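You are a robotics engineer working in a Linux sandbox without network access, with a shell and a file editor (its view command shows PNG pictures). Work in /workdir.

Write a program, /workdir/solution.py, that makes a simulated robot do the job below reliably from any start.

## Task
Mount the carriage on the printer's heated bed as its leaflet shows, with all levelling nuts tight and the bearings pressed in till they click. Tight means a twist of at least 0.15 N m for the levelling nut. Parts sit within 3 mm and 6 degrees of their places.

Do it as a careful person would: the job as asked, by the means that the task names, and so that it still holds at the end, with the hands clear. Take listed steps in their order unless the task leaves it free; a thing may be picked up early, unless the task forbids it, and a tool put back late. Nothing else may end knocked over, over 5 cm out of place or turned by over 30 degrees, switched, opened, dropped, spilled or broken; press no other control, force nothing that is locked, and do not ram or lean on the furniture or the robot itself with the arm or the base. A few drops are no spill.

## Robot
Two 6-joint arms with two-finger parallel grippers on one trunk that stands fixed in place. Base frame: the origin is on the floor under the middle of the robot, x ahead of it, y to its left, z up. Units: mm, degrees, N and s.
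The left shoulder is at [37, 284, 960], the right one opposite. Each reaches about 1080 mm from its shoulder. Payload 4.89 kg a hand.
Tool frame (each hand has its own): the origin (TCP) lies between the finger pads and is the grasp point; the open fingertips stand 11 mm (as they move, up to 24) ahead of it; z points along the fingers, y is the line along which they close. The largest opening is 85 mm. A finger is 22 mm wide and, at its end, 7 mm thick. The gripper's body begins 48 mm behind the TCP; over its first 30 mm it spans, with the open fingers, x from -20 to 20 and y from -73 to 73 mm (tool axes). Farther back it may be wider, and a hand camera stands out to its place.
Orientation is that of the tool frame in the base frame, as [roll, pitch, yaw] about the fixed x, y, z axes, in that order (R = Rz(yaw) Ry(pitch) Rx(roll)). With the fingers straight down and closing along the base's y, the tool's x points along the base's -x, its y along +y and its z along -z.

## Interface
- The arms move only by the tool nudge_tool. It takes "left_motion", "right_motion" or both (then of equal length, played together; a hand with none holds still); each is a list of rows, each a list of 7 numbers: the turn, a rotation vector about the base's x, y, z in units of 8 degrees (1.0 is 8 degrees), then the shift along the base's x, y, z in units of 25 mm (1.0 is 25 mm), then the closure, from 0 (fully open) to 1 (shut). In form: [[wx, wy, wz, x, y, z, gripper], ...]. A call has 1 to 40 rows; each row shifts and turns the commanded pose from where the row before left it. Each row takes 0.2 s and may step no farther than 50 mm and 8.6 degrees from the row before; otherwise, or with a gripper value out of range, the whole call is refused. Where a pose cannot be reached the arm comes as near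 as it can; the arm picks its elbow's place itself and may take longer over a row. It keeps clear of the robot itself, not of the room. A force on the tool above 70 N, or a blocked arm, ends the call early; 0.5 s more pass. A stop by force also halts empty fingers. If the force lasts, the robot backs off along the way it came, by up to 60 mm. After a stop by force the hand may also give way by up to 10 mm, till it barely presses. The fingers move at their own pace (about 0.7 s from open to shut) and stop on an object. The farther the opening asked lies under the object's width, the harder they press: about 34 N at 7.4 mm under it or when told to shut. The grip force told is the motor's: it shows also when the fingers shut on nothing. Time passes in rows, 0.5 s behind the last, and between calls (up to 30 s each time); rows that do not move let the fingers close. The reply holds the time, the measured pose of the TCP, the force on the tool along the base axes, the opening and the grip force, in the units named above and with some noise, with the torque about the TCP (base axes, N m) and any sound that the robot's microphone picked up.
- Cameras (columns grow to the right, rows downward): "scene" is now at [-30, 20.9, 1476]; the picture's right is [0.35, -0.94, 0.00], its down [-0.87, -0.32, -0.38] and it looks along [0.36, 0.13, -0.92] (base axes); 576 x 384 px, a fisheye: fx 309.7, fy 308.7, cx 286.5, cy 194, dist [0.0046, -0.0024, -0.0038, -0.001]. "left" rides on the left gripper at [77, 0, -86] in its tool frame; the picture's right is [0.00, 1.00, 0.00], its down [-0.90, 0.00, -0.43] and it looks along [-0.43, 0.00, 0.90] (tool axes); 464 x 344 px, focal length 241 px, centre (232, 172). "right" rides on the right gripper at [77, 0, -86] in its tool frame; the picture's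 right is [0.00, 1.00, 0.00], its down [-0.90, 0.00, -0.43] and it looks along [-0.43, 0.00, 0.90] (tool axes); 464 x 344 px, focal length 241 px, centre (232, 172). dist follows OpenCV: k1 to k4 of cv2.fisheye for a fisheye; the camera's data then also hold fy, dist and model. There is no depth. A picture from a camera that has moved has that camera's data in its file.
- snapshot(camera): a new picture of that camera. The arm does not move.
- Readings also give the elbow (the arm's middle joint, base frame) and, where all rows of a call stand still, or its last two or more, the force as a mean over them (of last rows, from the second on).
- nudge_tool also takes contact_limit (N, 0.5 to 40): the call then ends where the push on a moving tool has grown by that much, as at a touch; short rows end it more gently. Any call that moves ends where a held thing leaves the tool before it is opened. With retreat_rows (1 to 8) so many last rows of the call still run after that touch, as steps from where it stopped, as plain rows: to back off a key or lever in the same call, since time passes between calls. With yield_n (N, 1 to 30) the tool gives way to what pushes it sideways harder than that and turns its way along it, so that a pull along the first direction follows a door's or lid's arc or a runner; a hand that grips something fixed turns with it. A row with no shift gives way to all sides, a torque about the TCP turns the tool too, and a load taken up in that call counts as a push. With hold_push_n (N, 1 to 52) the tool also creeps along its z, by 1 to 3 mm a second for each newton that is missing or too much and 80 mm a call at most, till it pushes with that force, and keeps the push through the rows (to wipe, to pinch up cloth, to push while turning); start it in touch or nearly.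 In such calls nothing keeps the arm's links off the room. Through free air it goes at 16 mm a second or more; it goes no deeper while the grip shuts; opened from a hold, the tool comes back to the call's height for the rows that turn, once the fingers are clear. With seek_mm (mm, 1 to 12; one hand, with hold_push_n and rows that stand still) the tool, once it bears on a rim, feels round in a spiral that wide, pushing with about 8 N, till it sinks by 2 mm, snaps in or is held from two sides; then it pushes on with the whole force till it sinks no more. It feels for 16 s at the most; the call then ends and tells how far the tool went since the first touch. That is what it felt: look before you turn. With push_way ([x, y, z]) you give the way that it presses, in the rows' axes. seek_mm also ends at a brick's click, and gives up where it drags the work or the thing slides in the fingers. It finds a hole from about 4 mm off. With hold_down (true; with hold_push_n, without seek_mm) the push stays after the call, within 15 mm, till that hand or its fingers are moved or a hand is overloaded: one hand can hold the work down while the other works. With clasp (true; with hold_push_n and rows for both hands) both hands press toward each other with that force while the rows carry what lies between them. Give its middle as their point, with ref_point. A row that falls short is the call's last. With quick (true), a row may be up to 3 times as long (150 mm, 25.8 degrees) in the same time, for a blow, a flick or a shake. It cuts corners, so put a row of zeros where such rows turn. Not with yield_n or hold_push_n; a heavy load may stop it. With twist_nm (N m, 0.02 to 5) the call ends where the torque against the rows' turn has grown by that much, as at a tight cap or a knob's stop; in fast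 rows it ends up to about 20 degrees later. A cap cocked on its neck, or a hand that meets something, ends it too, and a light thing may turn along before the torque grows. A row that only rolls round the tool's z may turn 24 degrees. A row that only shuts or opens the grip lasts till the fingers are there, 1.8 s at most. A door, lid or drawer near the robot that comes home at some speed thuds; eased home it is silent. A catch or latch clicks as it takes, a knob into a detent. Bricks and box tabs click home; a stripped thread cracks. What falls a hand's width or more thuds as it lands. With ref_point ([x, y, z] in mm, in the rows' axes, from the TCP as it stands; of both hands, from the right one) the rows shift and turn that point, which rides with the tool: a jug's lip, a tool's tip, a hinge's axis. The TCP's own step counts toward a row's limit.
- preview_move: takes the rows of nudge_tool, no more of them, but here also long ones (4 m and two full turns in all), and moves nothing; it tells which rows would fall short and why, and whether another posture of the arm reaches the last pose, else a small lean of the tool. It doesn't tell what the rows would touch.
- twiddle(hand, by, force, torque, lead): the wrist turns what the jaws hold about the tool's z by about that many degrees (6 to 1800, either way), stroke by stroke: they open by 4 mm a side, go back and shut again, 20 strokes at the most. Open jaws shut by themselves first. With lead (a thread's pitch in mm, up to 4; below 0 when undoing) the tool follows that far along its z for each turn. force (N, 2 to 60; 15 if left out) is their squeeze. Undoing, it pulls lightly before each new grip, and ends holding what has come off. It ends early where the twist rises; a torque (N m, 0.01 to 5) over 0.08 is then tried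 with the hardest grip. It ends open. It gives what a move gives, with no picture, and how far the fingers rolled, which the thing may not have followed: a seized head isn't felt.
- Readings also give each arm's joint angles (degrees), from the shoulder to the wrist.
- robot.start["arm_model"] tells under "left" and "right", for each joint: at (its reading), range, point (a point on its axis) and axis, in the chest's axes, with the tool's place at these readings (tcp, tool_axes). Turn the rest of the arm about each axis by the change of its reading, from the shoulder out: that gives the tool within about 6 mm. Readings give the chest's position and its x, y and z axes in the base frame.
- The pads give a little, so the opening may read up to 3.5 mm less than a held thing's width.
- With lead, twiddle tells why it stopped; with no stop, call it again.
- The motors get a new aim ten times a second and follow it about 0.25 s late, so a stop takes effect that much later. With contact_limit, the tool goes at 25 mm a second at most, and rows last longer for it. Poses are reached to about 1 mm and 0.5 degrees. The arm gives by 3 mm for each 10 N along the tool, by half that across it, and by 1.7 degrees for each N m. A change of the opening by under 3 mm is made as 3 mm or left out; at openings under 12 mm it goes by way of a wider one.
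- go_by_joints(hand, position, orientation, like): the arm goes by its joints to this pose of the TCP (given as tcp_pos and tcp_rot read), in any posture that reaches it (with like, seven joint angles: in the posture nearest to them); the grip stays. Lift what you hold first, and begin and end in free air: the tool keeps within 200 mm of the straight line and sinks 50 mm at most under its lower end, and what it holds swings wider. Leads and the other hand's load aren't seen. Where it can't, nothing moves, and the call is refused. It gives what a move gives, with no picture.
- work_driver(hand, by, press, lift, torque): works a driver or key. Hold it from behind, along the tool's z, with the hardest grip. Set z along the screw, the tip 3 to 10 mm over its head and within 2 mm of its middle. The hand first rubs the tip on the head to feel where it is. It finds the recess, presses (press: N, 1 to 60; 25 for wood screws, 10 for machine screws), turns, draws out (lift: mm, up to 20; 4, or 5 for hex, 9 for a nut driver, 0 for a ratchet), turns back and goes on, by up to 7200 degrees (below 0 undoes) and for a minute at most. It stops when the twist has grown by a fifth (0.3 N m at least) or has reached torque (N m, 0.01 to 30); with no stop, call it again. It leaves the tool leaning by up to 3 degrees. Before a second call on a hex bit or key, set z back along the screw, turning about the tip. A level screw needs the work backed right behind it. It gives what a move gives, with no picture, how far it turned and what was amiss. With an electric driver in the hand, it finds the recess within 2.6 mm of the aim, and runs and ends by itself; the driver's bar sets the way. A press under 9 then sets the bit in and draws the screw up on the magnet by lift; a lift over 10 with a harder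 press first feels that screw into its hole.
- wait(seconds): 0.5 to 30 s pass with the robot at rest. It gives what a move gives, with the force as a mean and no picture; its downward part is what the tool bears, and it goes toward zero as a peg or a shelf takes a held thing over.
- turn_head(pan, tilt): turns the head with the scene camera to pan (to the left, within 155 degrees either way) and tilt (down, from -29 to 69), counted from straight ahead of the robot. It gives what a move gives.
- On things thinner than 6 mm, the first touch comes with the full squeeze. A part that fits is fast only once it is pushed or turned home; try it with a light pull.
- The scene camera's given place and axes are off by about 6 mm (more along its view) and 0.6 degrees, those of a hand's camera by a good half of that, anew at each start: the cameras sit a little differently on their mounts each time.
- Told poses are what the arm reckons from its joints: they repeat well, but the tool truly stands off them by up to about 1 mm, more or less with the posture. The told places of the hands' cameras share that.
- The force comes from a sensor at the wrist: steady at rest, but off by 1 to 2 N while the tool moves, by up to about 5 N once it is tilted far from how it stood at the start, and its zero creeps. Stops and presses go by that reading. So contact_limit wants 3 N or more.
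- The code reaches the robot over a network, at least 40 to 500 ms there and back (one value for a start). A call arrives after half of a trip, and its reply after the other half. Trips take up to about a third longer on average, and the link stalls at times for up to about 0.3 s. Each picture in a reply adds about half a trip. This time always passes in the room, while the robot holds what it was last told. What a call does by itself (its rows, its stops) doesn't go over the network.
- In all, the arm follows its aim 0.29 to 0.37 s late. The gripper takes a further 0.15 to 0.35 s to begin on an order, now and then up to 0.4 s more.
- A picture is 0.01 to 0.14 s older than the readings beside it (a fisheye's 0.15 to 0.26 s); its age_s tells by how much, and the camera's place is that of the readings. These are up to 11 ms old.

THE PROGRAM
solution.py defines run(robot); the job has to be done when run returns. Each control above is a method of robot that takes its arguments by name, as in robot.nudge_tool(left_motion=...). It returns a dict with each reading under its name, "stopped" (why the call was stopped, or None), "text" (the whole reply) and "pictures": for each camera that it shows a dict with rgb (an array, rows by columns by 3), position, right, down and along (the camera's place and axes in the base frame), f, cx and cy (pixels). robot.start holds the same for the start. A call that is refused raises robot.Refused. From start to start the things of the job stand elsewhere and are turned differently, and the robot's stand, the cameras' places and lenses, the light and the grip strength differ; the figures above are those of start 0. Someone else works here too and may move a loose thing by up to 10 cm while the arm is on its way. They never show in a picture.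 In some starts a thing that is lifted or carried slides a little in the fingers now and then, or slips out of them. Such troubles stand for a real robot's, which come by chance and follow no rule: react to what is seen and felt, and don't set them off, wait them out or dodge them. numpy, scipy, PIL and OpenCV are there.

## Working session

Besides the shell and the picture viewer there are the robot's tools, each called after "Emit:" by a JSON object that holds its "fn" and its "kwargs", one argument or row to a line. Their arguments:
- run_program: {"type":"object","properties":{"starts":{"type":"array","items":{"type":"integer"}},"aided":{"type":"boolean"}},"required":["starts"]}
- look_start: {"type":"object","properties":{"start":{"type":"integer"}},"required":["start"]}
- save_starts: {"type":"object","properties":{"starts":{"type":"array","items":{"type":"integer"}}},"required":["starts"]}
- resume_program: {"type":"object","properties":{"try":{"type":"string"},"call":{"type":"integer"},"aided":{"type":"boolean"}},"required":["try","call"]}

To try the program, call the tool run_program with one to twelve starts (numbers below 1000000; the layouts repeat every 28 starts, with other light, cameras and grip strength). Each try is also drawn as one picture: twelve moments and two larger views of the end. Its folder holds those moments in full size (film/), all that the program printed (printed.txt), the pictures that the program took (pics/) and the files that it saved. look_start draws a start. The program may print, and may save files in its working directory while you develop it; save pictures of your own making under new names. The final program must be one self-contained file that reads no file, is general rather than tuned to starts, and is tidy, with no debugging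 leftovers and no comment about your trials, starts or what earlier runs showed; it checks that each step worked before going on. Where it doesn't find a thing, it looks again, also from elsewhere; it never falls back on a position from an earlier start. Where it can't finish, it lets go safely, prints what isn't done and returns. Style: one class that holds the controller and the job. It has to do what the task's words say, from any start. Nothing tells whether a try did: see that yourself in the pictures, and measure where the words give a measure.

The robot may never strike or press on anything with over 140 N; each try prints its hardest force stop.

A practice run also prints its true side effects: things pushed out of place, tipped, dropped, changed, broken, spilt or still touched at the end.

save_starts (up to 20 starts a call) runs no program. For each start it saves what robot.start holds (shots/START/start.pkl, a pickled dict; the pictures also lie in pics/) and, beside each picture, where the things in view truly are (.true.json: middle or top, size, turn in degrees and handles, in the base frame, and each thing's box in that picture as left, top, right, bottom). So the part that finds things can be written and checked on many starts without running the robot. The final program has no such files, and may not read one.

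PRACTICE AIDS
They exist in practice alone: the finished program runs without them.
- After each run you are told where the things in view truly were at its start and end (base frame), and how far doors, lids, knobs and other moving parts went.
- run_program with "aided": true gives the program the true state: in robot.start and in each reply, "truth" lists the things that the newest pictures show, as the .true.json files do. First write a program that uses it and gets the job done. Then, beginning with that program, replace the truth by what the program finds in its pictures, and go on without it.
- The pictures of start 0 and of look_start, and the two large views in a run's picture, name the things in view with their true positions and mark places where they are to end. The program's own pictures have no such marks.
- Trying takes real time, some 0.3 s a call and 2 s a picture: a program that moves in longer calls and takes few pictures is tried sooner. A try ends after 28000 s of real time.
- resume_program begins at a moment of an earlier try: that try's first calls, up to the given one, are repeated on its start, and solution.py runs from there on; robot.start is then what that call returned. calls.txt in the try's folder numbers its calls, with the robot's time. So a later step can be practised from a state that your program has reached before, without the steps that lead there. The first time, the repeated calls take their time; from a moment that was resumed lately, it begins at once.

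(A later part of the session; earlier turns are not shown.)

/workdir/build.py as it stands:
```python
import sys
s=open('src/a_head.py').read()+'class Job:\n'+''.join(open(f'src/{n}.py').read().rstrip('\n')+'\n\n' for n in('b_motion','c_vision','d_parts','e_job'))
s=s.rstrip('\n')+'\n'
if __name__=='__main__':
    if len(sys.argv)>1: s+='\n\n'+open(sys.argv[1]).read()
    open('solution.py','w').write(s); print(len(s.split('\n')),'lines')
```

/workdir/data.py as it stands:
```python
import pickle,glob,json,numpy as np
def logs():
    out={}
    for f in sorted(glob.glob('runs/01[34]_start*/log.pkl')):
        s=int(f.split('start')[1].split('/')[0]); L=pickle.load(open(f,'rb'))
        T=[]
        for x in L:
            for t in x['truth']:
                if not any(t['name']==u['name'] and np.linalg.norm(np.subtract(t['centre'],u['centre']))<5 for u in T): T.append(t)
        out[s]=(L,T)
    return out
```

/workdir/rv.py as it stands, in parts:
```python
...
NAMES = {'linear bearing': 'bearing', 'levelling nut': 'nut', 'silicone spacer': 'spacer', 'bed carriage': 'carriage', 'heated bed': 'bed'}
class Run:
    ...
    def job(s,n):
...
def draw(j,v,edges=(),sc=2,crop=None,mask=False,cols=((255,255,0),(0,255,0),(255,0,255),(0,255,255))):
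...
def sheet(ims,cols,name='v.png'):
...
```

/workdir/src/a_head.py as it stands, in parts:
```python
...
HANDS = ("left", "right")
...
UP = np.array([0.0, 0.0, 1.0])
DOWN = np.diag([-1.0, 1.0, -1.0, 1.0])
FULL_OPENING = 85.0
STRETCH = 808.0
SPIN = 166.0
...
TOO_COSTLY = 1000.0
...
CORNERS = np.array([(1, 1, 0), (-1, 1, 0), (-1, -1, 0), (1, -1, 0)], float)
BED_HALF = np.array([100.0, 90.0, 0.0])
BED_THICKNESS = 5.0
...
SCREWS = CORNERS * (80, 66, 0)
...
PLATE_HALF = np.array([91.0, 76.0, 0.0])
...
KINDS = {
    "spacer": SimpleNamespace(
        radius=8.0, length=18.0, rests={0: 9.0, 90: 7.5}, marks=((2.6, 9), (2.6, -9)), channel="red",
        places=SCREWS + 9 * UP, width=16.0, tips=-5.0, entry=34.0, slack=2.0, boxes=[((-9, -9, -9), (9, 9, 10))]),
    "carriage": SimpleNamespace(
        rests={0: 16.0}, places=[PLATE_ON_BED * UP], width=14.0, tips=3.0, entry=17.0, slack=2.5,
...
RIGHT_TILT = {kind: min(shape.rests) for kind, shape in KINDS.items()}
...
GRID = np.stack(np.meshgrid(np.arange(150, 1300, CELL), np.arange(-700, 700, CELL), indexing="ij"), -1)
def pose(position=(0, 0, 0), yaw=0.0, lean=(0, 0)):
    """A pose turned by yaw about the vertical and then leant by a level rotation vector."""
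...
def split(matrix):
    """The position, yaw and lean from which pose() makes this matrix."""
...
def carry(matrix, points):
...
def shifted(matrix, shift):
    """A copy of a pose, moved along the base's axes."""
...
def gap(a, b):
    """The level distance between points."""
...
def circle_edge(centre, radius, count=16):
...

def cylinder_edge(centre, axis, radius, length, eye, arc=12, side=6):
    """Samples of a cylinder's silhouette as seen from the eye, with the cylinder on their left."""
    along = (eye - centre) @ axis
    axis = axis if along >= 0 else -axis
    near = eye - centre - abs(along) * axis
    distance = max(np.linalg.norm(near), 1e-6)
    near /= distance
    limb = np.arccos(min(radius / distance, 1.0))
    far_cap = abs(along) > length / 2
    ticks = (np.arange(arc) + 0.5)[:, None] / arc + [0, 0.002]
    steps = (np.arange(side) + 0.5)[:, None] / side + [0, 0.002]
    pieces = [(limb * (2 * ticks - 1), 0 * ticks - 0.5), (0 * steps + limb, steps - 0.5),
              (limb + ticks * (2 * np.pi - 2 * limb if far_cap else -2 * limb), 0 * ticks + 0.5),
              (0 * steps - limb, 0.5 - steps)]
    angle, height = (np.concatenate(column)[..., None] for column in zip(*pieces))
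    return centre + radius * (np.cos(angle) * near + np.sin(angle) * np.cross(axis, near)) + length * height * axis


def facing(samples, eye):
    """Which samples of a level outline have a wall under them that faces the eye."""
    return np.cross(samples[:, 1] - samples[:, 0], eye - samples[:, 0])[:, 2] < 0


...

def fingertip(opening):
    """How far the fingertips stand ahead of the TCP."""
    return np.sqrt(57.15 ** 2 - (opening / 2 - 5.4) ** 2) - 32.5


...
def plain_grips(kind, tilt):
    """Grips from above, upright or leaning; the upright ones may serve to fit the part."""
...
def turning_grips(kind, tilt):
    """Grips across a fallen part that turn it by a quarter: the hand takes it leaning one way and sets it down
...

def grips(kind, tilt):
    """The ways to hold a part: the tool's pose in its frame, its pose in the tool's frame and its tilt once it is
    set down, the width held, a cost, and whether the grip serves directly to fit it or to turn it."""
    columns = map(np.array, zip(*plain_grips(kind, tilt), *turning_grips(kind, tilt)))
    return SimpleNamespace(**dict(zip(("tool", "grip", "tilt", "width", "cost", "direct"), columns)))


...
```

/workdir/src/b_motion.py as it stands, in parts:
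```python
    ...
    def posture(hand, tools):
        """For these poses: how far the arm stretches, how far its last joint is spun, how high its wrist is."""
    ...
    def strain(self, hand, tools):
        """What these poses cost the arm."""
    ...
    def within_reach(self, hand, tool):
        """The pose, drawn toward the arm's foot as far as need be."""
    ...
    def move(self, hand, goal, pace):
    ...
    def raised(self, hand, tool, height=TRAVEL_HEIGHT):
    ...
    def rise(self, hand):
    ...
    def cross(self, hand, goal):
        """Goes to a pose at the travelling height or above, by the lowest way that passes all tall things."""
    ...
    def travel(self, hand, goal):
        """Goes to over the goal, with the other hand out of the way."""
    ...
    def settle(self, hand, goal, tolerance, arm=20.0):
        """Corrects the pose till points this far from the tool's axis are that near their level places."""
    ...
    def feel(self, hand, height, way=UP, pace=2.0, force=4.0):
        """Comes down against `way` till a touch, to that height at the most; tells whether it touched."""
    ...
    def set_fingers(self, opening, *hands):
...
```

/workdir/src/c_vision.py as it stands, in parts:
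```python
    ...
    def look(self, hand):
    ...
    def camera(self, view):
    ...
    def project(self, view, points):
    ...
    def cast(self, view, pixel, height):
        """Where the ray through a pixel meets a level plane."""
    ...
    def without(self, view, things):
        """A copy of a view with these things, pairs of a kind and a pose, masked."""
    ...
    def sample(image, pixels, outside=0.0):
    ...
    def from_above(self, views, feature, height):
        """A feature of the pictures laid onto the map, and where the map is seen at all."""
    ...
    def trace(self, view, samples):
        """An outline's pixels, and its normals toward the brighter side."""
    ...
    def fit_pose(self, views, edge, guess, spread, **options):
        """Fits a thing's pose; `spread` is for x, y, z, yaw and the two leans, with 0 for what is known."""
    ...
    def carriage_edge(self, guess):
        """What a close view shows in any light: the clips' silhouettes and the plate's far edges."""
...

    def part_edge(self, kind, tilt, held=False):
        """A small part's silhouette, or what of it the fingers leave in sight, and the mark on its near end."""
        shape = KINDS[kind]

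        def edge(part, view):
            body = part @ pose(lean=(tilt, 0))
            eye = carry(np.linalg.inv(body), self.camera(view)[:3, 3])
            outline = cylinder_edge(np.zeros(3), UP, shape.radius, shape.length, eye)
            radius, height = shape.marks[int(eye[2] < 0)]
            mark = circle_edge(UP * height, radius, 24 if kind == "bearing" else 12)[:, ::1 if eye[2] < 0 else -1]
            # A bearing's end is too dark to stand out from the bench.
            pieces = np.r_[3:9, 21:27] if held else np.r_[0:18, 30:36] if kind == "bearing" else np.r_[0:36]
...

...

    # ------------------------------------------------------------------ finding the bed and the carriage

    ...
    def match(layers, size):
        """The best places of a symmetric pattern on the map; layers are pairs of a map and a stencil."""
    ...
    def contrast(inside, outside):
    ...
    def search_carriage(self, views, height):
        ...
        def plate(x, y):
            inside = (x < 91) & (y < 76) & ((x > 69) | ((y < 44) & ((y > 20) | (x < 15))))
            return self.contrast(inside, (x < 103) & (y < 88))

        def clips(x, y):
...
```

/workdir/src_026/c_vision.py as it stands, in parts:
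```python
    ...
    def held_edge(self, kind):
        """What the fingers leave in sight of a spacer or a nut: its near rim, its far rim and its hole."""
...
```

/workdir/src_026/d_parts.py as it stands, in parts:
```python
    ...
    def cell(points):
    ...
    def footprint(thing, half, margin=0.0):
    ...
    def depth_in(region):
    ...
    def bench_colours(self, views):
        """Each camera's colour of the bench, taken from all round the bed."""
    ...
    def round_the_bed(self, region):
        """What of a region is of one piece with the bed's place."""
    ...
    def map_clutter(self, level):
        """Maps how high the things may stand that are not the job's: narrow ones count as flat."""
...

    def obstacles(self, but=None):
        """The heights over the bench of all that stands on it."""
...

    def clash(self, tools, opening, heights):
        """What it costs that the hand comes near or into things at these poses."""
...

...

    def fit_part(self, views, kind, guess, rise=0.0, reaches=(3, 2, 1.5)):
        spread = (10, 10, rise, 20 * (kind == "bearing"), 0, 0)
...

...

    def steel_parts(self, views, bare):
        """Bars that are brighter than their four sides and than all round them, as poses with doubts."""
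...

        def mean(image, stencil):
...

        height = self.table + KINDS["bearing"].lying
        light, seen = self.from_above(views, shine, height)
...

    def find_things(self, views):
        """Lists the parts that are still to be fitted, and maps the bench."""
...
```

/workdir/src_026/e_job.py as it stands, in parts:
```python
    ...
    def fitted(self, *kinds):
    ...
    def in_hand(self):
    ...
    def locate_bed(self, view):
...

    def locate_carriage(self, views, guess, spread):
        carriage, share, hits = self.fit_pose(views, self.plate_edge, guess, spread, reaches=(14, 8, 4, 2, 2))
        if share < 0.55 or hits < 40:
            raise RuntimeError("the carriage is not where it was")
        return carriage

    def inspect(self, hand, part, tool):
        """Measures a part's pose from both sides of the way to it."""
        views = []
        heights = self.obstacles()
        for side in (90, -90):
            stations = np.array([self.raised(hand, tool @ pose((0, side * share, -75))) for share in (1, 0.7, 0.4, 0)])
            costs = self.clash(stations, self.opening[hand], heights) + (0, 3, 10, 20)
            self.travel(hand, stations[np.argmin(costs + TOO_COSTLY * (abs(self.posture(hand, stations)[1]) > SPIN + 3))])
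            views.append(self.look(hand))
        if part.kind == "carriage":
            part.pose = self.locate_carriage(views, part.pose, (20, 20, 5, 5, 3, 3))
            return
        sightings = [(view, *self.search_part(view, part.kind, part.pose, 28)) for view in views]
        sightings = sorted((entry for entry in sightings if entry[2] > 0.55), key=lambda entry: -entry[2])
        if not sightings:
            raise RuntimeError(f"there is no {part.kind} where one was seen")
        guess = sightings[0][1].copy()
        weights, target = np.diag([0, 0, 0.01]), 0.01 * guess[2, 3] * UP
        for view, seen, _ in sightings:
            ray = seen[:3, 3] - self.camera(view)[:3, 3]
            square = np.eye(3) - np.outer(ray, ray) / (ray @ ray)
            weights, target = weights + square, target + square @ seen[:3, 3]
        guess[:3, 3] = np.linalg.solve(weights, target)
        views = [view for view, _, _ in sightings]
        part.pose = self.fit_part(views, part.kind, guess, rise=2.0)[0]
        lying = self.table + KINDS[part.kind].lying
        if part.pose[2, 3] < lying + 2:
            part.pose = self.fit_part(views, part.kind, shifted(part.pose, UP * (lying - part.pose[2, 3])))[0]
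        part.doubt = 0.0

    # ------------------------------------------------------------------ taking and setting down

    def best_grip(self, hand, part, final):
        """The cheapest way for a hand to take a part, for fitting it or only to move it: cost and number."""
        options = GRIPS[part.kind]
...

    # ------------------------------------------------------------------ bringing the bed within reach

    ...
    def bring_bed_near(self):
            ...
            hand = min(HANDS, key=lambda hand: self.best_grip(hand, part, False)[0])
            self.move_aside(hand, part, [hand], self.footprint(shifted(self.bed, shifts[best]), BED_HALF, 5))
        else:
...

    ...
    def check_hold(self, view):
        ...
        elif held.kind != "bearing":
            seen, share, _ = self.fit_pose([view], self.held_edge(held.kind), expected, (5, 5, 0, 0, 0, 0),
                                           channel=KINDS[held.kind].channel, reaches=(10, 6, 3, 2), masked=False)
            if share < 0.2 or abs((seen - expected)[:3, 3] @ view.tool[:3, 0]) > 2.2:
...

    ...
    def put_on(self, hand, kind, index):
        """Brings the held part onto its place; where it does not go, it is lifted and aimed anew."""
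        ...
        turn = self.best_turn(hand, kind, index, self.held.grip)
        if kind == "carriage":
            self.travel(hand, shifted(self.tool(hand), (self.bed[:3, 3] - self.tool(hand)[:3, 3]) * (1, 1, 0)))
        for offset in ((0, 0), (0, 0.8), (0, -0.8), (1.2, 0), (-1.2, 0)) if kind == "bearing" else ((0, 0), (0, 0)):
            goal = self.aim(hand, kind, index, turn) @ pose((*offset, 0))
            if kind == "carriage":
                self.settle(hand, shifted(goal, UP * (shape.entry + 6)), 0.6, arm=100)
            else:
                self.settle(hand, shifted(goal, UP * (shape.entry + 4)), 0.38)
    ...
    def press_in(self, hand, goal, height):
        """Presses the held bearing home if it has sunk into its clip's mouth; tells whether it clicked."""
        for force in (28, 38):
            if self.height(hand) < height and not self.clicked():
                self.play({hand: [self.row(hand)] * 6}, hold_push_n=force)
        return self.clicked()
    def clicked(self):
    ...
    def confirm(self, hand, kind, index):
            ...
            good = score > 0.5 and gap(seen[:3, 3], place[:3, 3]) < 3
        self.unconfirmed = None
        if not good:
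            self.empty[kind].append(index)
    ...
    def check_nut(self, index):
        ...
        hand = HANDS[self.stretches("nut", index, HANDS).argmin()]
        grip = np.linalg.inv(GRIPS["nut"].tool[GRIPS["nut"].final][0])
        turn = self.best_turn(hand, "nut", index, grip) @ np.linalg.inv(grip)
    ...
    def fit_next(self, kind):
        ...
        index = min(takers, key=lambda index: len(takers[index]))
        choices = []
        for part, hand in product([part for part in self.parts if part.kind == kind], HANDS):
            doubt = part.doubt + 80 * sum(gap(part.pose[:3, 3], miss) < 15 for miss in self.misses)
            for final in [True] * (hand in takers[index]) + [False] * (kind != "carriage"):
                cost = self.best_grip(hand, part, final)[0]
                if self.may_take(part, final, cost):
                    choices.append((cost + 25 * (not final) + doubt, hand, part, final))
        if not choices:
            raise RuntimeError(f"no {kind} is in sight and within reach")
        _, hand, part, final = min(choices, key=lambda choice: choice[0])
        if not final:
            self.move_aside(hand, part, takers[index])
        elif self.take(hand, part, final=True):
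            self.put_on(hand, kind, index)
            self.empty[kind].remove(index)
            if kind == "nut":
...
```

View /workdir/v.png

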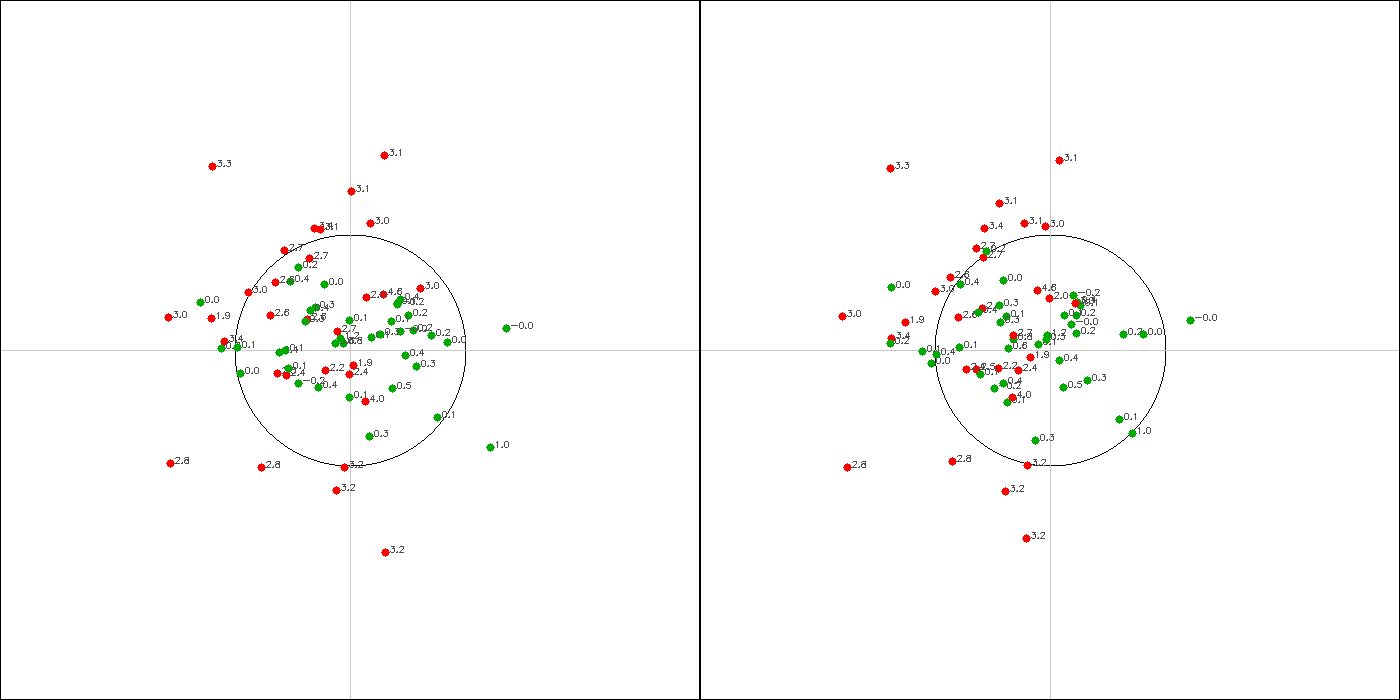

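```bash
cd /workdir && cat > ed.py <<'EOF'
A='src/a_head.py'; B='src/b_motion.py'; C='src/c_vision.py'; D='src/d_parts.py'; E='src/e_job.py'
def sub(f, a, b, n=1):
    s=open(f).read(); assert s.count(a)==n,(f,a,s.count(a)); open(f,'w').write(s.replace(a,b))
def between(f, a, b, new):
    s=open(f).read(); i=s.index(a); j=s.index(b,i+1) if b else len(s); open(f,'w').write(s[:i]+new+s[j:])
EOF
python3 - <<'EOF'
from ed import *
between(A,'def grips(kind, tilt):',None,'''def grips(kind, tilt, direct):
    """The ways to hold a part, or only those that serve directly to fit it or to turn it up: the tool's pose in the
    part's frame; the part's pose in the tool's frame and its tilt, as it is set down; the width held; a cost."""
    found = [grip for grip in (*plain_grips(kind, tilt), *turning_grips(kind, tilt)) if grip[-1] or not direct]
    return SimpleNamespace(**dict(zip(("tool", "grip", "tilt", "width", "cost"), map(np.array, zip(*found)))))


GRIPS = {(kind, tilt, direct): grips(kind, tilt, direct)
         for kind, shape in KINDS.items() for tilt, direct in product(shape.rests, (False, True))}


''')
sub(A,'''def fingertip(opening):''','''def on_plate(x, y):
    """Whether there is metal at these distances from the carriage's middle."""
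    return (x < 91) & (y < 76) & ((x > 69) | ((y < 44) & ((y > 20) | (x < 15))))


def fingertip(opening):''')
sub(C,'''            inside = (x < 91) & (y < 76) & ((x > 69) | ((y < 44) & ((y > 20) | (x < 15))))
            return self.contrast(inside, (x < 103) & (y < 88))
''','''            return self.contrast(on_plate(x, y), (x < 103) & (y < 88))
''')
between(D,'    def obstacles(self','    def clash(','''    def levels(self):
        """The heights over the bench of the faces on which a loose part may lie."""
        levels = self.footprint(self.bed, BED_HALF) * BED_THICKNESS
        loose = [part.pose for part in self.parts if part.kind == "carriage"]
        for carriage in loose + [place for _, place in self.fitted("carriage")]:
            x, y = abs((GRID - carriage[:2, 3]) @ carriage[:2, :2]).transpose(2, 0, 1)
            levels[on_plate(x, y)] = carriage[2, 3] - self.table
        return levels

    def obstacles(self, but=None):
        """The heights over the bench of all that stands on it."""
        things, mounted = self.levels(), not self.empty["carriage"]
        discs = [(screw, 18 if mounted else 8, 42) for screw in carry(self.bed, SCREWS)]
        discs += [(self.bed[:3, 3], 56, 45)] * mounted
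        for part in self.parts:
            if part is not but and part.kind == "carriage":
                things = np.maximum(things, self.footprint(part.pose, PLATE_HALF) * 30)
            elif part is not but:
                shape, middle = KINDS[part.kind], part.pose[:3, 3]
                discs.append((middle, shape.width / 2 + 1, middle[2] - self.table + shape.rests[part.tilt]))
        for middle, radius, height in discs:
            things = np.maximum(things, (gap(GRID, middle) < radius) * height)
        return np.maximum(things, self.clutter).astype(np.float32)

''')
between(D,'    def fit_part(self','    def steel_parts(','''    def fit_part(self, views, kind, tilt, guess, rise=0.0, reaches=(3, 2, 1.5)):
        spread = (10, 10, rise, 20 * (tilt == 90), 0, 0)
        return self.fit_pose(views, self.part_edge(kind, tilt), guess, spread, channel=KINDS[kind].channel, reaches=reaches)

    def search_part(self, views, kind, tilt, guess, reach):
        """Slides a part over its level by up to `reach`; gives the pose that suits the views best, and how well."""
        shifts = np.mgrid[-reach:reach:0.7, -reach:reach:0.7, :1].reshape(3, -1).T
        found = []
        for turn in range(0, 360 if kind == "nut" else 180, 6) if tilt == 90 else [0]:
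            part = guess @ pose(yaw=turn)
            edges, seen = [], []
            for view in views:
                pixels, normal = self.trace(view, self.part_edge(kind, tilt)(part, view))
                pixels = pixels + (self.project(view, part[:3, 3] + shifts) - self.project(view, part[:3, 3]))[:, None]
                inner, outer = (self.sample(getattr(view, KINDS[kind].channel), pixels + sign * normal) for sign in (1, -1))
                edges.append(np.tanh((inner - outer) / 15))
                seen.append(self.sample(view.clear, pixels))
            edges, seen = np.hstack(edges), np.hstack(seen)
            score = (edges * seen).sum(1) / np.maximum(seen.sum(1), 0.55 * seen.shape[1])
            found.append((shifted(part, shifts[score.argmax()]), score.max()))
        return max(found, key=lambda entry: entry[1])

    def coloured_parts(self, views, kind):
        """Patches of a part's colour and size, as poses with doubts; those of its outline and near ones first."""
        found, levels = [], self.levels()
        heights = np.unique(levels)[::-1]
        for view in views:
            red, green, blue = cv2.split(view.rgb)
            orange = (red > 1.55 * green + 5) & (red > 1.8 * blue)
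            mask = orange if kind == "spacer" else (blue > 1.55 * red + 5) & (blue > 1.2 * green)
            mask &= self.without(view, self.fitted(kind)).clear > 0
            mask = cv2.morphologyEx(mask.astype(np.uint8), cv2.MORPH_CLOSE, np.ones((3, 3)))
            _, _, stats, centres = cv2.connectedComponentsWithStats(mask)
            for area, centre in zip(stats[1:, cv2.CC_STAT_AREA], centres[1:]):
                ray = np.array([self.cast(view, centre, self.table + height + KINDS[kind].rests[0]) for height in heights])
                guess = pose(ray[np.argmax(levels[self.cell(ray)] >= heights)])
                outline = self.project(view, self.part_edge(kind, 0)(guess, view)[:, 0]).astype(np.float32)
                size = area / max(cv2.contourArea(cv2.convexHull(outline)), 1.0)
                distance = np.linalg.norm(guess[:3, 3] - self.camera(view)[:3, 3])
                if distance < 700 and 0.35 < size < 2.2:
                    part, _, hits = self.fit_part([view], kind, 0, guess, reaches=(4, 3, 2))
                    sure = 0.45 < size < 1.6 and hits > 0.6 * len(outline)
                    found.append((0.0, distance, part) if sure else (40.0, distance, guess))
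        return [(part, doubt) for doubt, _, part in sorted(found, key=lambda entry: entry[:2])]

''')
sub(D,'KINDS["bearing"].lying','KINDS["bearing"].rests[90]')
between(D,'    def find_things(self',None,'''    def add_part(self, kind, place, tilt, doubt=0.0):
        self.parts.append(SimpleNamespace(kind=kind, pose=place, tilt=tilt, doubt=doubt))

    def find_things(self, views):
        """Lists the parts that are still to be fitted, and maps the bench."""
        self.parts = []
        if self.empty["carriage"]:
            carriage = self.search_carriage(views, self.table + KINDS["carriage"].rests[0])
            if carriage is not None:
                self.add_part("carriage", carriage, 0)
        self.bench_colour = self.bench_colours(views)
        bare, _ = self.from_above(views, self.bare, self.table)
        self.bench = self.round_the_bed(bare > 0.6)
        near = self.depth_in(~self.bench) < 70
        plates = [self.footprint(part.pose, PLATE_HALF) for part in self.parts]
        covered = np.any([self.footprint(self.bed, BED_HALF), *plates], 0)
        for kind in ("spacer", "nut", "bearing"):
            allowed = near & ~covered if kind == "bearing" else near | covered
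            for place, doubt in self.steel_parts(views, bare) if kind == "bearing" else self.coloured_parts(views, kind):
                others = [part.pose[:3, 3] for part in self.parts if part.kind != "carriage"]
                if allowed[self.cell(place[:3, 3])] and all(gap(place[:3, 3], other) > 15 for other in others):
                    self.add_part(kind, place, RIGHT_TILT[kind], doubt)
        tape = self.depth_in(self.from_above(views, self.tape, self.table)[0] < 0.5) < 9
        self.map_clutter(self.round_the_bed((bare > 0.6) | tape))
''')
EOF
cat > t34.py <<'EOF'
from rv import *
import time
ALL=['026_start%d'%s for s in range(84,96)] if len(sys.argv)<2 else sys.argv[1:]
res={}
for name in ALL:
    R=Run(name); L=open(R.dir+'/dev.txt').read().split('\n'); n=None
    import re
    for l in L:
        m=re.match(r'\d+ LOOK (\d+) inspect',l)
        if m: n=int(m[1])
        m=re.match(r'\d+ INSPECTED (spacer|nut|bearing) \[(.*?)\]',l)
        if not m: continue
        kind=m[1]; p=np.array(m[2].split(),float); j=R.job(n); vs=[R.view(n-1),R.view(n)]
        t=min([t for t in R.V[n]['truth']+R.V[n-1]['truth'] if NAMES.get(t['name'])==kind],key=lambda t:gap(t['centre'],p))
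        tt=int(round(t['tilt']/90)*90); 
        if kind=='bearing': tt=90 if tt%180==0 else 180
        if kind=='spacer': tt%=180
        sc={}
        for tilt,rest in KINDS[kind].rests.items():
            s,score=j.search_part(vs,kind,tilt,pose([p[0]+4,p[1]-5,j.table+rest]),18); sc[tilt]=score
            if tilt==tt:
                f=j.fit_part(vs,kind,tilt,s)[0]; e=gap(f[:3,3],t['centre']); e0=gap(f[:3,3],p)
        res.setdefault((kind,tt),[]).append([sc[tt],max(v for k,v in sc.items() if k!=tt),e,e0,int(name[-2:]),n])
for k,v in res.items():
    v=np.array(v); d=v[:,0]-v[:,1]; print(k,len(v),'score',np.percentile(v[:,0],[0,10,50]),'other',np.percentile(v[:,1],[50,90,100]),'margin',np.percentile(d,[0,10,50]),'err',np.percentile(v[:,2],[50,100]),np.percentile(v[:,3],[50,100]),'worst',v[d.argmin(),4:],v[v[:,0].argmin(),4:])
EOF
time python3 t34.py
```

```text
Traceback (most recent call last):
  File "/workdir/t34.py", line 14, in <module>
    t=min([t for t in R.V[n]['truth']+R.V[n-1]['truth'] if NAMES.get(t['name'])==kind],key=lambda t:gap(t['centre'],p))
ValueError: min() iterable argument is empty

real	1m3.128s
user	1m9.849s
sys	0m8.125s
```

```bash
cd /workdir && python3 - <<'EOF'
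s=open('t34.py').read()
s=s.replace("""        t=min([t for t in R.V[n]['truth']+R.V[n-1]['truth'] if NAMES.get(t['name'])==kind],key=lambda t:gap(t['centre'],p))
""","""        T=[t for t in R.V[n]['truth']+R.V[n-1]['truth'] if NAMES.get(t['name'])==kind and gap(t['centre'],p)<15]
        if not T:
            print('none',name,n,kind,p,{tilt:round(j.search_part(vs,kind,tilt,pose([p[0]+4,p[1]-5,j.table+rest]),18)[1],2) for tilt,rest in KINDS[kind].rests.items()}); continue
        t=min(T,key=lambda t:gap(t['centre'],p))
""")
open('t34.py','w').write(s)
EOF
time python3 t34.py
```

```text
none 026_start95 69 nut [737.6 -13.8 748.5] {0: np.float64(0.62), 90: np.float64(0.54), 180: np.float64(0.96)}
none 026_start95 78 nut [737.8 -12.2 748.5] {0: np.float64(0.57), 90: np.float64(0.54), 180: np.float64(0.97)}
none 026_start95 96 nut [737.4 -11.3 748.5] {0: np.float64(0.6), 90: np.float64(0.54), 180: np.float64(0.95)}
none 026_start95 105 nut [737.4 -12.5 748.5] {0: np.float64(0.58), 90: np.float64(0.52), 180: np.float64(0.96)}
('spacer', 0) 58 score [0.91 0.93 0.95] other [0.53 0.57 0.61] margin [0.36 0.39 0.41] err [0.55 1.91] [0.09 0.55] worst [89. 34.] [87. 34.]
('nut', 0) 51 score [0.93 0.95 0.97] other [0.68 0.72 0.74] margin [0.24 0.26 0.29] err [0.69 1.82] [0.09 0.22] worst [87. 52.] [94. 41.]
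('bearing', 90) 67 score [0.5  0.61 0.7 ] other [0.34 0.41 0.44] margin [0.11 0.25 0.36] err [0.78 2.2 ] [0.07 4.87] worst [91. 67.] [91. 67.]
('spacer', 90) 10 score [0.71 0.72 0.76] other [0.45 0.47 0.48] margin [0.27 0.27 0.3 ] err [0.54 1.14] [2.43 3.28] worst [93. 69.] [93. 69.]
('nut', 180) 5 score [0.94 0.95 0.96] other [0.58 0.63 0.65] margin [0.29 0.32 0.38] err [0.58 1.05] [0.26 0.44] worst [95. 60.] [95. 60.]
real	1m6.909s
user	1m14.381s
sys	0m8.168s
```

```bash
cd /workdir && grep -n -A7 "LOOK 66 " runs/026_start91/dev.txt | cut -c1-220; grep -A6 "LOOK 67 " runs/026_start91/dev.txt | cut -c1-220; cat > t35.py <<'EOF'
from rv import *
R=Run('026_start91'); n=67; j=R.job(n); vs=[R.view(n-1),R.view(n)]
print([(t['centre'],t['yaw']) for t in R.V[n]['truth'] if 'bearing' in t['name']], [ (p.kind,p.pose[:3,3]) for p in j.parts])
p=min(j.parts,key=lambda p:gap(p.pose[:3,3],R.V[n]['tool'][:3,3])).pose
s,sc=j.search_part(vs,'bearing',90,p,18); f=j.fit_part(vs,'bearing',90,s); print(s[:3,3],sc,split(f[0]),f[1:])
ims=[]
for v in vs:
    u=np.clip(j.project(v,s[:3,3]).astype(int),60,(404,284)); ims.append(draw(j,v,[j.part_edge('bearing',90)(s,v)],sc=5,crop=(u[0]-60,u[1]-60,u[0]+60,u[1]+60),mask=True))
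sheet(ims,2)
EOF
python3 t35.py
```

```text
651:1088 LOOK 66 inspect<take<fit_next
652-1089   . cross<travel<inspect r 3  [848.3, -227.9, 844.3] [179.8, -0.1, 108.1] w 38.0 F [0.3, 1.2, 0.5] T [-0.16, 0.07, 0.0]  
653-1090 LOOK 67 inspect<take<fit_next
654-1090   search bearing [ 934.4 -224.3  746.6] y18.0 l[0. 0.] 0.43
655-1090   search bearing [ 928.9 -202.6  746.6] y108.0 l[0. 0.] 0.74
656-1090   fit fit_part<inspect<take from [ 928.9 -202.6  746.6] to [ 928.8 -202.   746.3] y113.2 l[0. 0.] share 0.66 hits 32
657-1090   fit fit_part<inspect<take from [ 928.8 -202.   746.6] to [ 928.6 -201.8  746.6] y113.5 l[0. 0.] share 0.66 hits 32
658-1090 INSPECTED bearing [ 928.6 -201.8  746.6] y113.5 l[0. 0.] TRUE d[-1.4  0.2] z[740.0, 755.0] y-159.0 t0
1090 LOOK 67 inspect<take<fit_next
1090   search bearing [ 934.4 -224.3  746.6] y18.0 l[0. 0.] 0.43
1090   search bearing [ 928.9 -202.6  746.6] y108.0 l[0. 0.] 0.74
1090   fit fit_part<inspect<take from [ 928.9 -202.6  746.6] to [ 928.8 -202.   746.3] y113.2 l[0. 0.] share 0.66 hits 32
1090   fit fit_part<inspect<take from [ 928.8 -202.   746.6] to [ 928.6 -201.8  746.6] y113.5 l[0. 0.] share 0.66 hits 32
1090 INSPECTED bearing [ 928.6 -201.8  746.6] y113.5 l[0. 0.] TRUE d[-1.4  0.2] z[740.0, 755.0] y-159.0 t0
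1093   . cross<travel<take r 3  [928.6, -201.5, 839.5] [-179.7, 0.1, 113.3] w 38.0 F [0.3, 0.2, -0.5] T [-0.04, 0.04, 0.03]  
[([930.0, -202.0, 747.0], -159.0), ([763.0, 27.0, 775.0], 88.0), ([860.0, -205.0, 743.0], -90.0)] [('nut', array([ 882.35, -103.91,  748.11])), ('bearing', array([ 934.  , -200.  ,  746.61])), ('bearing', array([960.  ,  18.  , 746.61])), ('bearing', array([1084.  , -158.  ,  746.61]))]
[ 929.3  -202.6   746.61] 0.46627259254455566 (array([ 928.9 , -201.81,  746.61]), np.float64(113.01689683138905), array([0., 0.])) (np.float64(0.5752726395924886), np.float32(55.226173))
```

View /workdir/v.png

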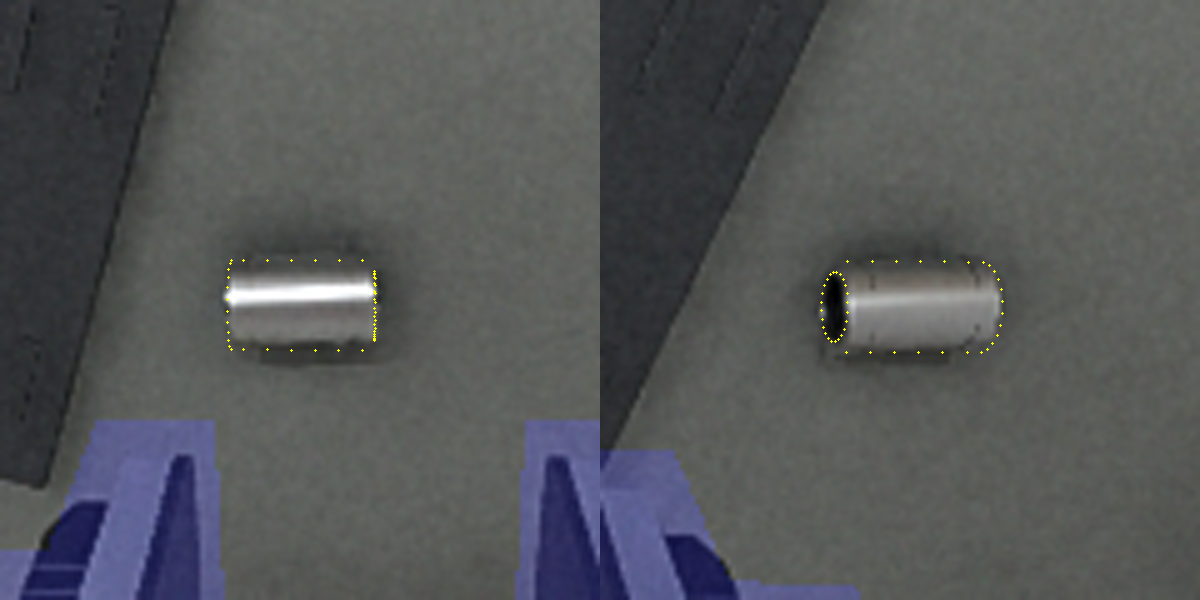

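```bash
cd /workdir && python3 - <<'EOF'
from ed import *
between(C,'    def part_edge(self','    # ------------------------------------------------------------------ finding the bed','''    def part_edge(self, kind, tilt, guess, held=False):
        """A small part's silhouette, or what of it the fingers leave in sight, and the mark on its near end."""
        shape, turn = KINDS[kind], pose(lean=(tilt, 0))

        def edge(part, view):
            first, eye = (carry(np.linalg.inv(thing @ turn), self.camera(view)[:3, 3]) for thing in (guess, part))
            outline = cylinder_edge(np.zeros(3), UP * np.sign(first[2]), shape.radius, shape.length, eye)
            if abs(first[2]) - shape.length / 2 < 0.15 * np.linalg.norm(first):
                return carry(part @ turn, outline)
            radius, height = shape.marks[int(first[2] < 0)]
            mark = circle_edge(UP * height, radius, 24 if kind == "bearing" else 12)[:, ::1 if first[2] < 0 else -1]
            # A bearing's end is too dark to stand out from the bench.
            pieces = np.r_[3:9, 21:27] if held else np.r_[0:18, 30:36] if kind == "bearing" else np.r_[0:36]
            return carry(part @ turn, np.concatenate([outline[pieces], mark]))

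        return edge

''')
between(A,'def cylinder_edge(','def facing(','''def cylinder_edge(centre, axis, radius, length, eye, arc=12, side=6):
    """Samples of a cylinder's silhouette, with the cylinder on their left; the axis points to the eye's side."""
    along = (eye - centre) @ axis
    near = eye - centre - along * axis
    distance = max(np.linalg.norm(near), 1e-6)
    near /= distance
    limb = np.arccos(min(radius / distance, 1.0))
    ticks = (np.arange(arc) + 0.5)[:, None] / arc + [0, 0.002]
    steps = (np.arange(side) + 0.5)[:, None] / side + [0, 0.002]
    pieces = [(limb * (2 * ticks - 1), 0 * ticks - 0.5), (0 * steps + limb, steps - 0.5),
              (limb + ticks * (2 * np.pi - 2 * limb), 0 * ticks + 0.5), (0 * steps - limb, 0.5 - steps)]
    angle, height = (np.concatenate(column)[..., None] for column in zip(*pieces))
    return centre + radius * (np.cos(angle) * near + np.sin(angle) * np.cross(axis, near)) + length * height * axis


''')
sub(D,'''        return self.fit_pose(views, self.part_edge(kind, tilt), guess, spread, channel=KINDS[kind].channel, reaches=reaches)''',
'''        edge = self.part_edge(kind, tilt, guess)
        return self.fit_pose(views, edge, guess, spread, channel=KINDS[kind].channel, reaches=reaches)''')
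sub(D,'self.part_edge(kind, tilt)(part, view)','self.part_edge(kind, tilt, part)(part, view)')
sub(D,'self.part_edge(kind, 0)(guess, view)','self.part_edge(kind, 0, guess)(guess, view)')
EOF
time python3 t34.py
```

```text
none 026_start95 69 nut [737.6 -13.8 748.5] {0: np.float64(0.62), 90: np.float64(0.57), 180: np.float64(0.96)}
none 026_start95 78 nut [737.8 -12.2 748.5] {0: np.float64(0.57), 90: np.float64(0.55), 180: np.float64(0.97)}
none 026_start95 96 nut [737.4 -11.3 748.5] {0: np.float64(0.6), 90: np.float64(0.54), 180: np.float64(0.95)}
none 026_start95 105 nut [737.4 -12.5 748.5] {0: np.float64(0.58), 90: np.float64(0.56), 180: np.float64(0.96)}
('spacer', 0) 58 score [0.91 0.93 0.95] other [0.62 0.66 0.7 ] margin [0.27 0.3  0.33] err [0.55 1.91] [0.09 0.55] worst [89. 34.] [87. 34.]
('nut', 0) 51 score [0.93 0.95 0.97] other [0.68 0.72 0.74] margin [0.24 0.26 0.29] err [0.69 1.82] [0.09 0.22] worst [87. 52.] [94. 41.]
('bearing', 90) 67 score [0.57 0.65 0.71] other [0.34 0.41 0.44] margin [0.22 0.26 0.36] err [0.85 2.2 ] [0.09 4.87] worst [87. 62.] [87. 65.]
('spacer', 90) 10 score [0.71 0.72 0.79] other [0.45 0.47 0.48] margin [0.27 0.29 0.33] err [0.51 1.14] [2.47 3.28] worst [93. 69.] [93. 69.]
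('nut', 180) 5 score [0.94 0.95 0.96] other [0.58 0.63 0.65] margin [0.29 0.32 0.38] err [0.58 1.05] [0.26 0.44] worst [95. 60.] [95. 60.]
real	1m10.401s
user	1m14.702s
sys	0m7.131s
```

```bash
cd /workdir && python3 - <<'EOF'
from ed import *
sub(A,'''              (limb + ticks * (2 * np.pi - 2 * limb), 0 * ticks + 0.5), (0 * steps - limb, 0.5 - steps)]''',
'''              (limb + ticks * (2 * np.pi * (along > length / 2) - 2 * limb), 0 * ticks + 0.5),
              (0 * steps - limb, 0.5 - steps)]''')
between(E,'    def locate_carriage(self','    # ------------------------------------------------------------------ bringing the bed','''    def locate_carriage(self, views, guess, spread):
        rough = self.fit_pose(views, self.plate_edge, guess, spread, reaches=(14, 8, 4, 2))[0]
        fits = [self.fit_pose(views, self.carriage_edge(rough), rough @ pose(shift), spread, channel="steel",
                              reaches=(4, 3, 2, 2)) for shift in (0 * UP, *2 * CORNERS)]
        carriage, share, hits = max(fits, key=lambda found: found[2])
        if share < 0.42 or hits < 35:
            raise RuntimeError("the carriage is not where it was")
        return carriage

    def inspect(self, hand, part, tool):
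        """Measures a part's pose and tilt from both sides of the way to it."""
        views = []
        heights = self.obstacles()
        for side in (90, -90):
            stations = np.array([self.raised(hand, tool @ pose((0, side * share, -75))) for share in (1, 0.7, 0.4, 0)])
            costs = self.clash(stations, self.opening[hand], heights) + (0, 3, 10, 20)
            self.travel(hand, stations[np.argmin(costs + TOO_COSTLY * (abs(self.posture(hand, stations)[1]) > SPIN + 3))])
            views.append(self.look(hand))
        if part.kind == "carriage":
            part.pose = self.locate_carriage(views, part.pose, (20, 20, 5, 5, 3, 3))
            return
        position, yaw, _ = split(part.pose)
        found = []
        levels = np.unique(self.levels()[self.cell(position + 12 * CORNERS)])
        for level, (tilt, rest) in product(levels, KINDS[part.kind].rests.items()):
            guess = pose([*position[:2], self.table + level + rest], yaw)
            seen, score = self.search_part(views, part.kind, tilt, guess, 20)
            found.append((score - 0.06 * (tilt != part.tilt), tilt, seen))
        score, tilt, seen = max(found, key=lambda entry: entry[0])
        if score < (0.45 if part.kind == "bearing" else 0.58):
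            raise RuntimeError(f"there is no {part.kind} where one was seen")
        part.pose = self.fit_part(views, part.kind, tilt, seen, rise=2.0)[0]
        if part.pose[2, 3] < seen[2, 3] + 2:
            part.pose = self.fit_part(views, part.kind, tilt, seen)[0]
        part.tilt, part.doubt = tilt, 0.0

    # ------------------------------------------------------------------ taking and setting down

    def grip_costs(self, hand, options, poses, heights):
        """What each of these grips costs a hand, for a part at these poses."""
        tools = poses[..., None, :, :] @ options.tool
        costs = options.cost + self.strain(hand, tools @ pose((0, 0, -20)))
        for width in set(options.width) if costs.min() < TOO_COSTLY else ():
            chosen = options.width == width
            costs[..., chosen] += self.clash(tools[..., chosen, :, :], width + 14, heights)
        return costs

    def best_grip(self, hand, part, direct):
        """The cheapest way for a hand to take a part, directly or only to move it: cost and number."""
        costs = self.grip_costs(hand, GRIPS[part.kind, part.tilt, direct], part.pose, self.obstacles(but=part))
        return costs.min(), costs.argmin()

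    @staticmethod
    def may_take(part, direct, cost):
        """A small part in a tight place is first moved into the open, by whichever grip fits there."""
        return cost < (40 if direct and part.kind != "carriage" else TOO_COSTLY)

    def take(self, hand, part, direct):
        """Takes a part; tells whether it could still be taken that way after a close look."""
        tilt, options = part.tilt, GRIPS[part.kind, part.tilt, direct]
        self.misses.append(part.pose[:3, 3])
        number = self.best_grip(hand, part, direct)[1]
        for _ in range(2):
            guess = part.pose
            self.opening[hand] = options.width[number] + 14
            self.inspect(hand, part, guess @ options.tool[number])
            cost, number = self.best_grip(hand, part, direct)
            if part.tilt != tilt or not self.may_take(part, direct, cost):
                self.misses.pop()
                return False
            if gap(guess[:3, 3], part.pose[:3, 3]) < 15 and abs(guess[:3, 0] @ part.pose[:3, 0]) > 0.9:
                break
        tool, width = part.pose @ options.tool[number], options.width[number]
        self.opening[hand] = width + 14
        self.travel(hand, tool @ pose((0, 0, -60)))
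        self.settle(hand, self.within_reach(hand, tool @ pose((0, 0, -28))), 0.6)
        self.feel(hand, tool[2, 3], way=-tool[:3, 2], pace=3.5, force=5)
        if self.height(hand) > tool[2, 3] + 2.5:
            raise RuntimeError(f"the fingers met something beside the {part.kind}")
        self.set_fingers(width - 8, hand)
        if not width - 4 < self.width(hand) < width + 2:
            raise RuntimeError(f"the fingers did not close on the {part.kind}")
        # The pads bring the part to their middle and square it up.
        grip = options.grip[number].copy()
        grip[[0, 2], 3] = (np.linalg.inv(self.tool(hand)) @ part.pose)[[0, 2], 3]
        self.held = SimpleNamespace(hand=hand, kind=part.kind, tilt=options.tilt[number], grip=grip, width=width,
                                    taken=self.tool(hand))
        self.parts = [other for other in self.parts if other is not part]
        self.misses.pop()
        return True

    def release(self, hand, room=14.0):
        """Opens the fingers a little and leaves what they held."""
        self.held = None
        self.set_fingers(min(max(self.width(hand) + room, self.opening[hand]), FULL_OPENING), hand)
        self.rise(hand)

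    def set_down(self, tool):
        held = self.held
        self.travel(held.hand, tool)
        self.move(held.hand, self.within_reach(held.hand, shifted(tool, 35 * UP)), pace=20)
        self.feel(held.hand, tool[2, 3] + 8, pace=4)
        self.feel(held.hand, tool[2, 3] - 3, pace=1.2)
        position, yaw, _ = split(self.in_hand()[0][1])
        self.add_part(held.kind, pose(position, yaw), held.tilt)
        self.release(held.hand)

    def free_spots(self, hand, part, takers, keep_free):
        """Some free places on the bench that the hand and one of the takers reach from above, with their costs."""
        room = self.depth_in(self.bench & (self.obstacles(but=part) == 0) & ~np.asarray(keep_free))[::3, ::3]
        spots = GRID[::3, ::3][room > 15]
        tools = shifted(np.tile(DOWN, (len(spots), 1, 1)), np.c_[spots, np.full(len(spots), self.table + 60)])
        stretch = np.maximum(self.posture(hand, tools)[0], np.min([self.posture(other, tools)[0] for other in takers], 0))
        costs = gap(spots, part.pose[:3, 3]) / 40 - np.minimum(room[room > 15], 45) + 2 * np.maximum(stretch - STRETCH + 20, 0)
        found, left = [], stretch < STRETCH - 5
        while left.any() and len(found) < 12:
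            best = np.flatnonzero(left)[costs[left].argmin()]
            found.append((spots[best], costs[best]))
            left &= gap(spots, spots[best]) > 40
        if not found:
            raise RuntimeError(f"there is no room to set the {part.kind} down")
        return found

    def move_aside(self, hand, part, takers, direct=False, keep_free=False):
        """Moves a part, turning it if the grip is made for that, to where one of the takers can take it directly."""
        spots, spot_costs = zip(*self.free_spots(hand, part, takers, keep_free))
        if not self.take(hand, part, direct):
            return
        held, heights = self.held, self.obstacles()
        rest = self.table + KINDS[held.kind].rests[held.tilt]
        places = np.array([[pose([*spot, rest], yaw) for spot in spots] for yaw in range(0, 360, 10)])
        tools = places @ np.linalg.inv(held.grip)
        turn = abs(self.posture(hand, tools)[1] - self.posture(hand, self.tool(hand))[1])
        later = [self.grip_costs(taker, GRIPS[held.kind, held.tilt, True], places, heights).min(-1) for taker in takers]
        costs = (self.strain(hand, tools) + self.clash(tools, held.width + 14, heights) + turn / 20 + spot_costs
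                 + np.minimum(np.min(later, 0), 100) / 2)
        self.set_down(tools[np.unravel_index(costs.argmin(), costs.shape)])

''')
sub(E,'self.move_aside(hand, part, [hand], self.footprint(','self.move_aside(hand, part, [hand], keep_free=self.footprint(')
sub(E,'''            seen, share, _ = self.fit_pose([view], self.held_edge(held.kind), expected, (5, 5, 0, 0, 0, 0),
''','''            seen, share, _ = self.fit_pose([view], self.part_edge(held.kind, 0, expected, held=True), expected, (5, 5, 0, 0, 0, 0),
''')
sub(E,'''        for force in (28, 38):
            if self.height(hand) < height and not self.clicked():
''','''        for force, rise in ((12, 3.5), (28, 0), (38, 0)):
            if self.height(hand) < height + rise and not self.clicked():
''')
between(E,'        if kind == "carriage":\n            seen, share, _ = self.fit_pose([view], self.plate_edge, place','        self.unconfirmed = None\n','''        if kind == "carriage":
            seen = self.locate_carriage([view], place, (20, 20, 3, 5, 2, 2))
            good = max(map(np.linalg.norm, split(np.linalg.inv(place) @ seen))) < 3
        else:
            seen, score = self.search_part([view], kind, 0, place, 5)
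            good = score > 0.5 and gap(seen[:3, 3], place[:3, 3]) < 3
''')
sub(E,'''GRIPS["nut"].tool[GRIPS["nut"].final][0])''','''GRIPS["nut", 0, True].tool[0])''')
between(E,'        choices = []\n','            self.put_on(hand, kind, index)\n','''        choices = []
        for part, hand in product([part for part in self.parts if part.kind == kind], HANDS):
            doubt = part.doubt + 80 * sum(gap(part.pose[:3, 3], miss) < 15 for miss in self.misses)
            fallen = part.tilt != RIGHT_TILT[kind]
            for direct in [True] * (fallen or hand in takers[index]) + [False] * (kind != "carriage"):
                cost = self.best_grip(hand, part, direct)[0]
                if self.may_take(part, direct, cost):
                    choices.append((cost + 25 * (not direct) + 30 * fallen + doubt, hand, part, direct, fallen))
        if not choices:
            raise RuntimeError(f"no {kind} is in sight and within reach")
        _, hand, part, direct, fallen = min(choices, key=lambda choice: choice[0])
        if fallen or not direct:
            self.move_aside(hand, part, takers[index], direct)
        elif self.take(hand, part, direct):
''')
EOF
grep -n "final\|lying" src/*.py; sed -n '/def confirm/,/def regrip/p' src/e_job.py
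```

```text
    def confirm(self, hand, kind, index):
        """Looks whether a part that the fingers have left sits at its place."""
        above = self.place(kind, index)[:3, 3] + TRAVEL_HEIGHT * UP
        if gap(self.tool(hand)[:3, 3], above) > 30:
            self.travel(hand, self.upright(hand, above))
        view = self.look(hand)
        self.locate_bed(view)
        place = self.place(kind, index)
        if kind == "carriage":
            seen = self.locate_carriage([view], place, (20, 20, 3, 5, 2, 2))
            good = max(map(np.linalg.norm, split(np.linalg.inv(place) @ seen))) < 3
        else:
            seen, score = self.search_part([view], kind, 0, place, 5)
            good = score > 0.5 and gap(seen[:3, 3], place[:3, 3]) < 3
        self.unconfirmed = None
        if not good:
            self.empty[kind].append(index)
            raise RuntimeError(f"the {kind} does not sit at its place")

    def regrip_nut(self, hand, height, spin):
```

```bash
cd /workdir && cat vt.py | head -40; cat > t36.py <<'EOF'
from rv import *
ALL=['026_start%d'%s for s in range(84,96)]
C=[];H={}
for name in ALL:
    R=Run(name)
    for n,V in enumerate(R.V):
        j=R.job(n)
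        if V['tag'].startswith('confirm') and j.empty['carriage']:
            v=R.view(n); j.locate_bed(v); k=min(range(4),key=lambda k:gap(j.place('spacer',k)[:3,3],V['tool'][:3,3])); p=j.place('spacer',k)
            s,sc=j.search_part([v],'spacer',0,p,5); C.append((sc,gap(s[:3,3],p[:3,3])))
        if V['tag'].startswith('aim') and j.held.kind in('spacer','nut'):
            v=R.view(n); e=v.tool@j.held.grip; kind=j.held.kind
            s,sh,_=j.fit_pose([v],j.part_edge(kind,0,e,held=True),e,(5,5,0,0,0,0),channel=KINDS[kind].channel,reaches=(10,6,3,2),masked=False)
            t=max([t for t in V['truth'] if NAMES.get(t['name'])==kind],key=lambda t:t['centre'][2])
            H.setdefault((kind,t['tilt']>20),[]).append((sh,(s-e)[:3,3]@v.tool[:3,0]))
C=np.array(C); print(C.min(0),C.max(0),C.mean(0))
for k,v in H.items(): v=np.array(v); print(k,len(v),v.min(0),v.max(0),v.mean(0),v.std(0))
EOF
python3 t36.py
```

```text
import sys,time,pickle
from data import logs
from build import s as src
import os
exec(src)
np.set_printoptions(precision=2,suppress=True,linewidth=170)
M=pose((76.8,0,-85.9)); M[:3,:3]=Rotation.from_euler('xyz',[-25.5,0,90],degrees=True).as_matrix()
def mk(s):
    j=Job.__new__(Job); j.told_mount={h:M for h in HANDS}
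    j.mount=dict(j.told_mount); j.table=740.; j.rim=dict.fromkeys(HANDS,BED_RIM)
    return j
def views(j,L,tags,hand=None):
    return [j.make_view(x['hand'],x['pic'],j.told_camera(x['pic'])@np.linalg.inv(M),x['w']) for x in L if x['tag'] in tags and hand in(None,x['hand'])]
def draw(j,v,edges=(),sc=2):
    im=v.rgb.copy(); im[v.clear==0]*=np.array([1,1,2],np.float32); im[v.clear==0,2]+=30
    im=cv2.resize(np.clip(im,0,255).astype(np.uint8),None,fx=sc,fy=sc,interpolation=cv2.INTER_CUBIC)
    for e in edges:
        for u in j.project(v,e[:,0]):
            cv2.circle(im,tuple(int(a) for a in np.clip((u+.5)*sc-.5,-1e4,1e4).round()),1,(255,255,0),-1)
    return im

def ready(s,L,T):
    j=mk(s); b=[t for t in T if t['name']=='heated bed'][0]; c=[t for t in T if t['name']=='bed carriage'][0]
    for h in HANDS:
        j.bed=pose([*b['centre'][:2],745],b['yaw']); j.fit_camera(h,views(j,L,['cal'],h))
    j.carriage=pose([*c['centre'][:2],756],c['yaw'])
    return j
[0.79 0.14] [0.92 1.13] [0.85 0.42]
('spacer', False) 49 [ 0.3 -1.4] [0.66 2.49] [0.47 0.49] [0.1  0.82]
('nut', False) 43 [ 0.57 -2.51] [0.96 1.34] [0.78 0.34] [0.08 0.61]
('spacer', True) 15 [ 0.25 -2.9 ] [0.46 3.47] [0.28 1.02] [0.05 1.46]
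('nut', True) 9 [0.25 1.24] [0.38 5.82] [0.29 3.91] [0.04 1.28]
```

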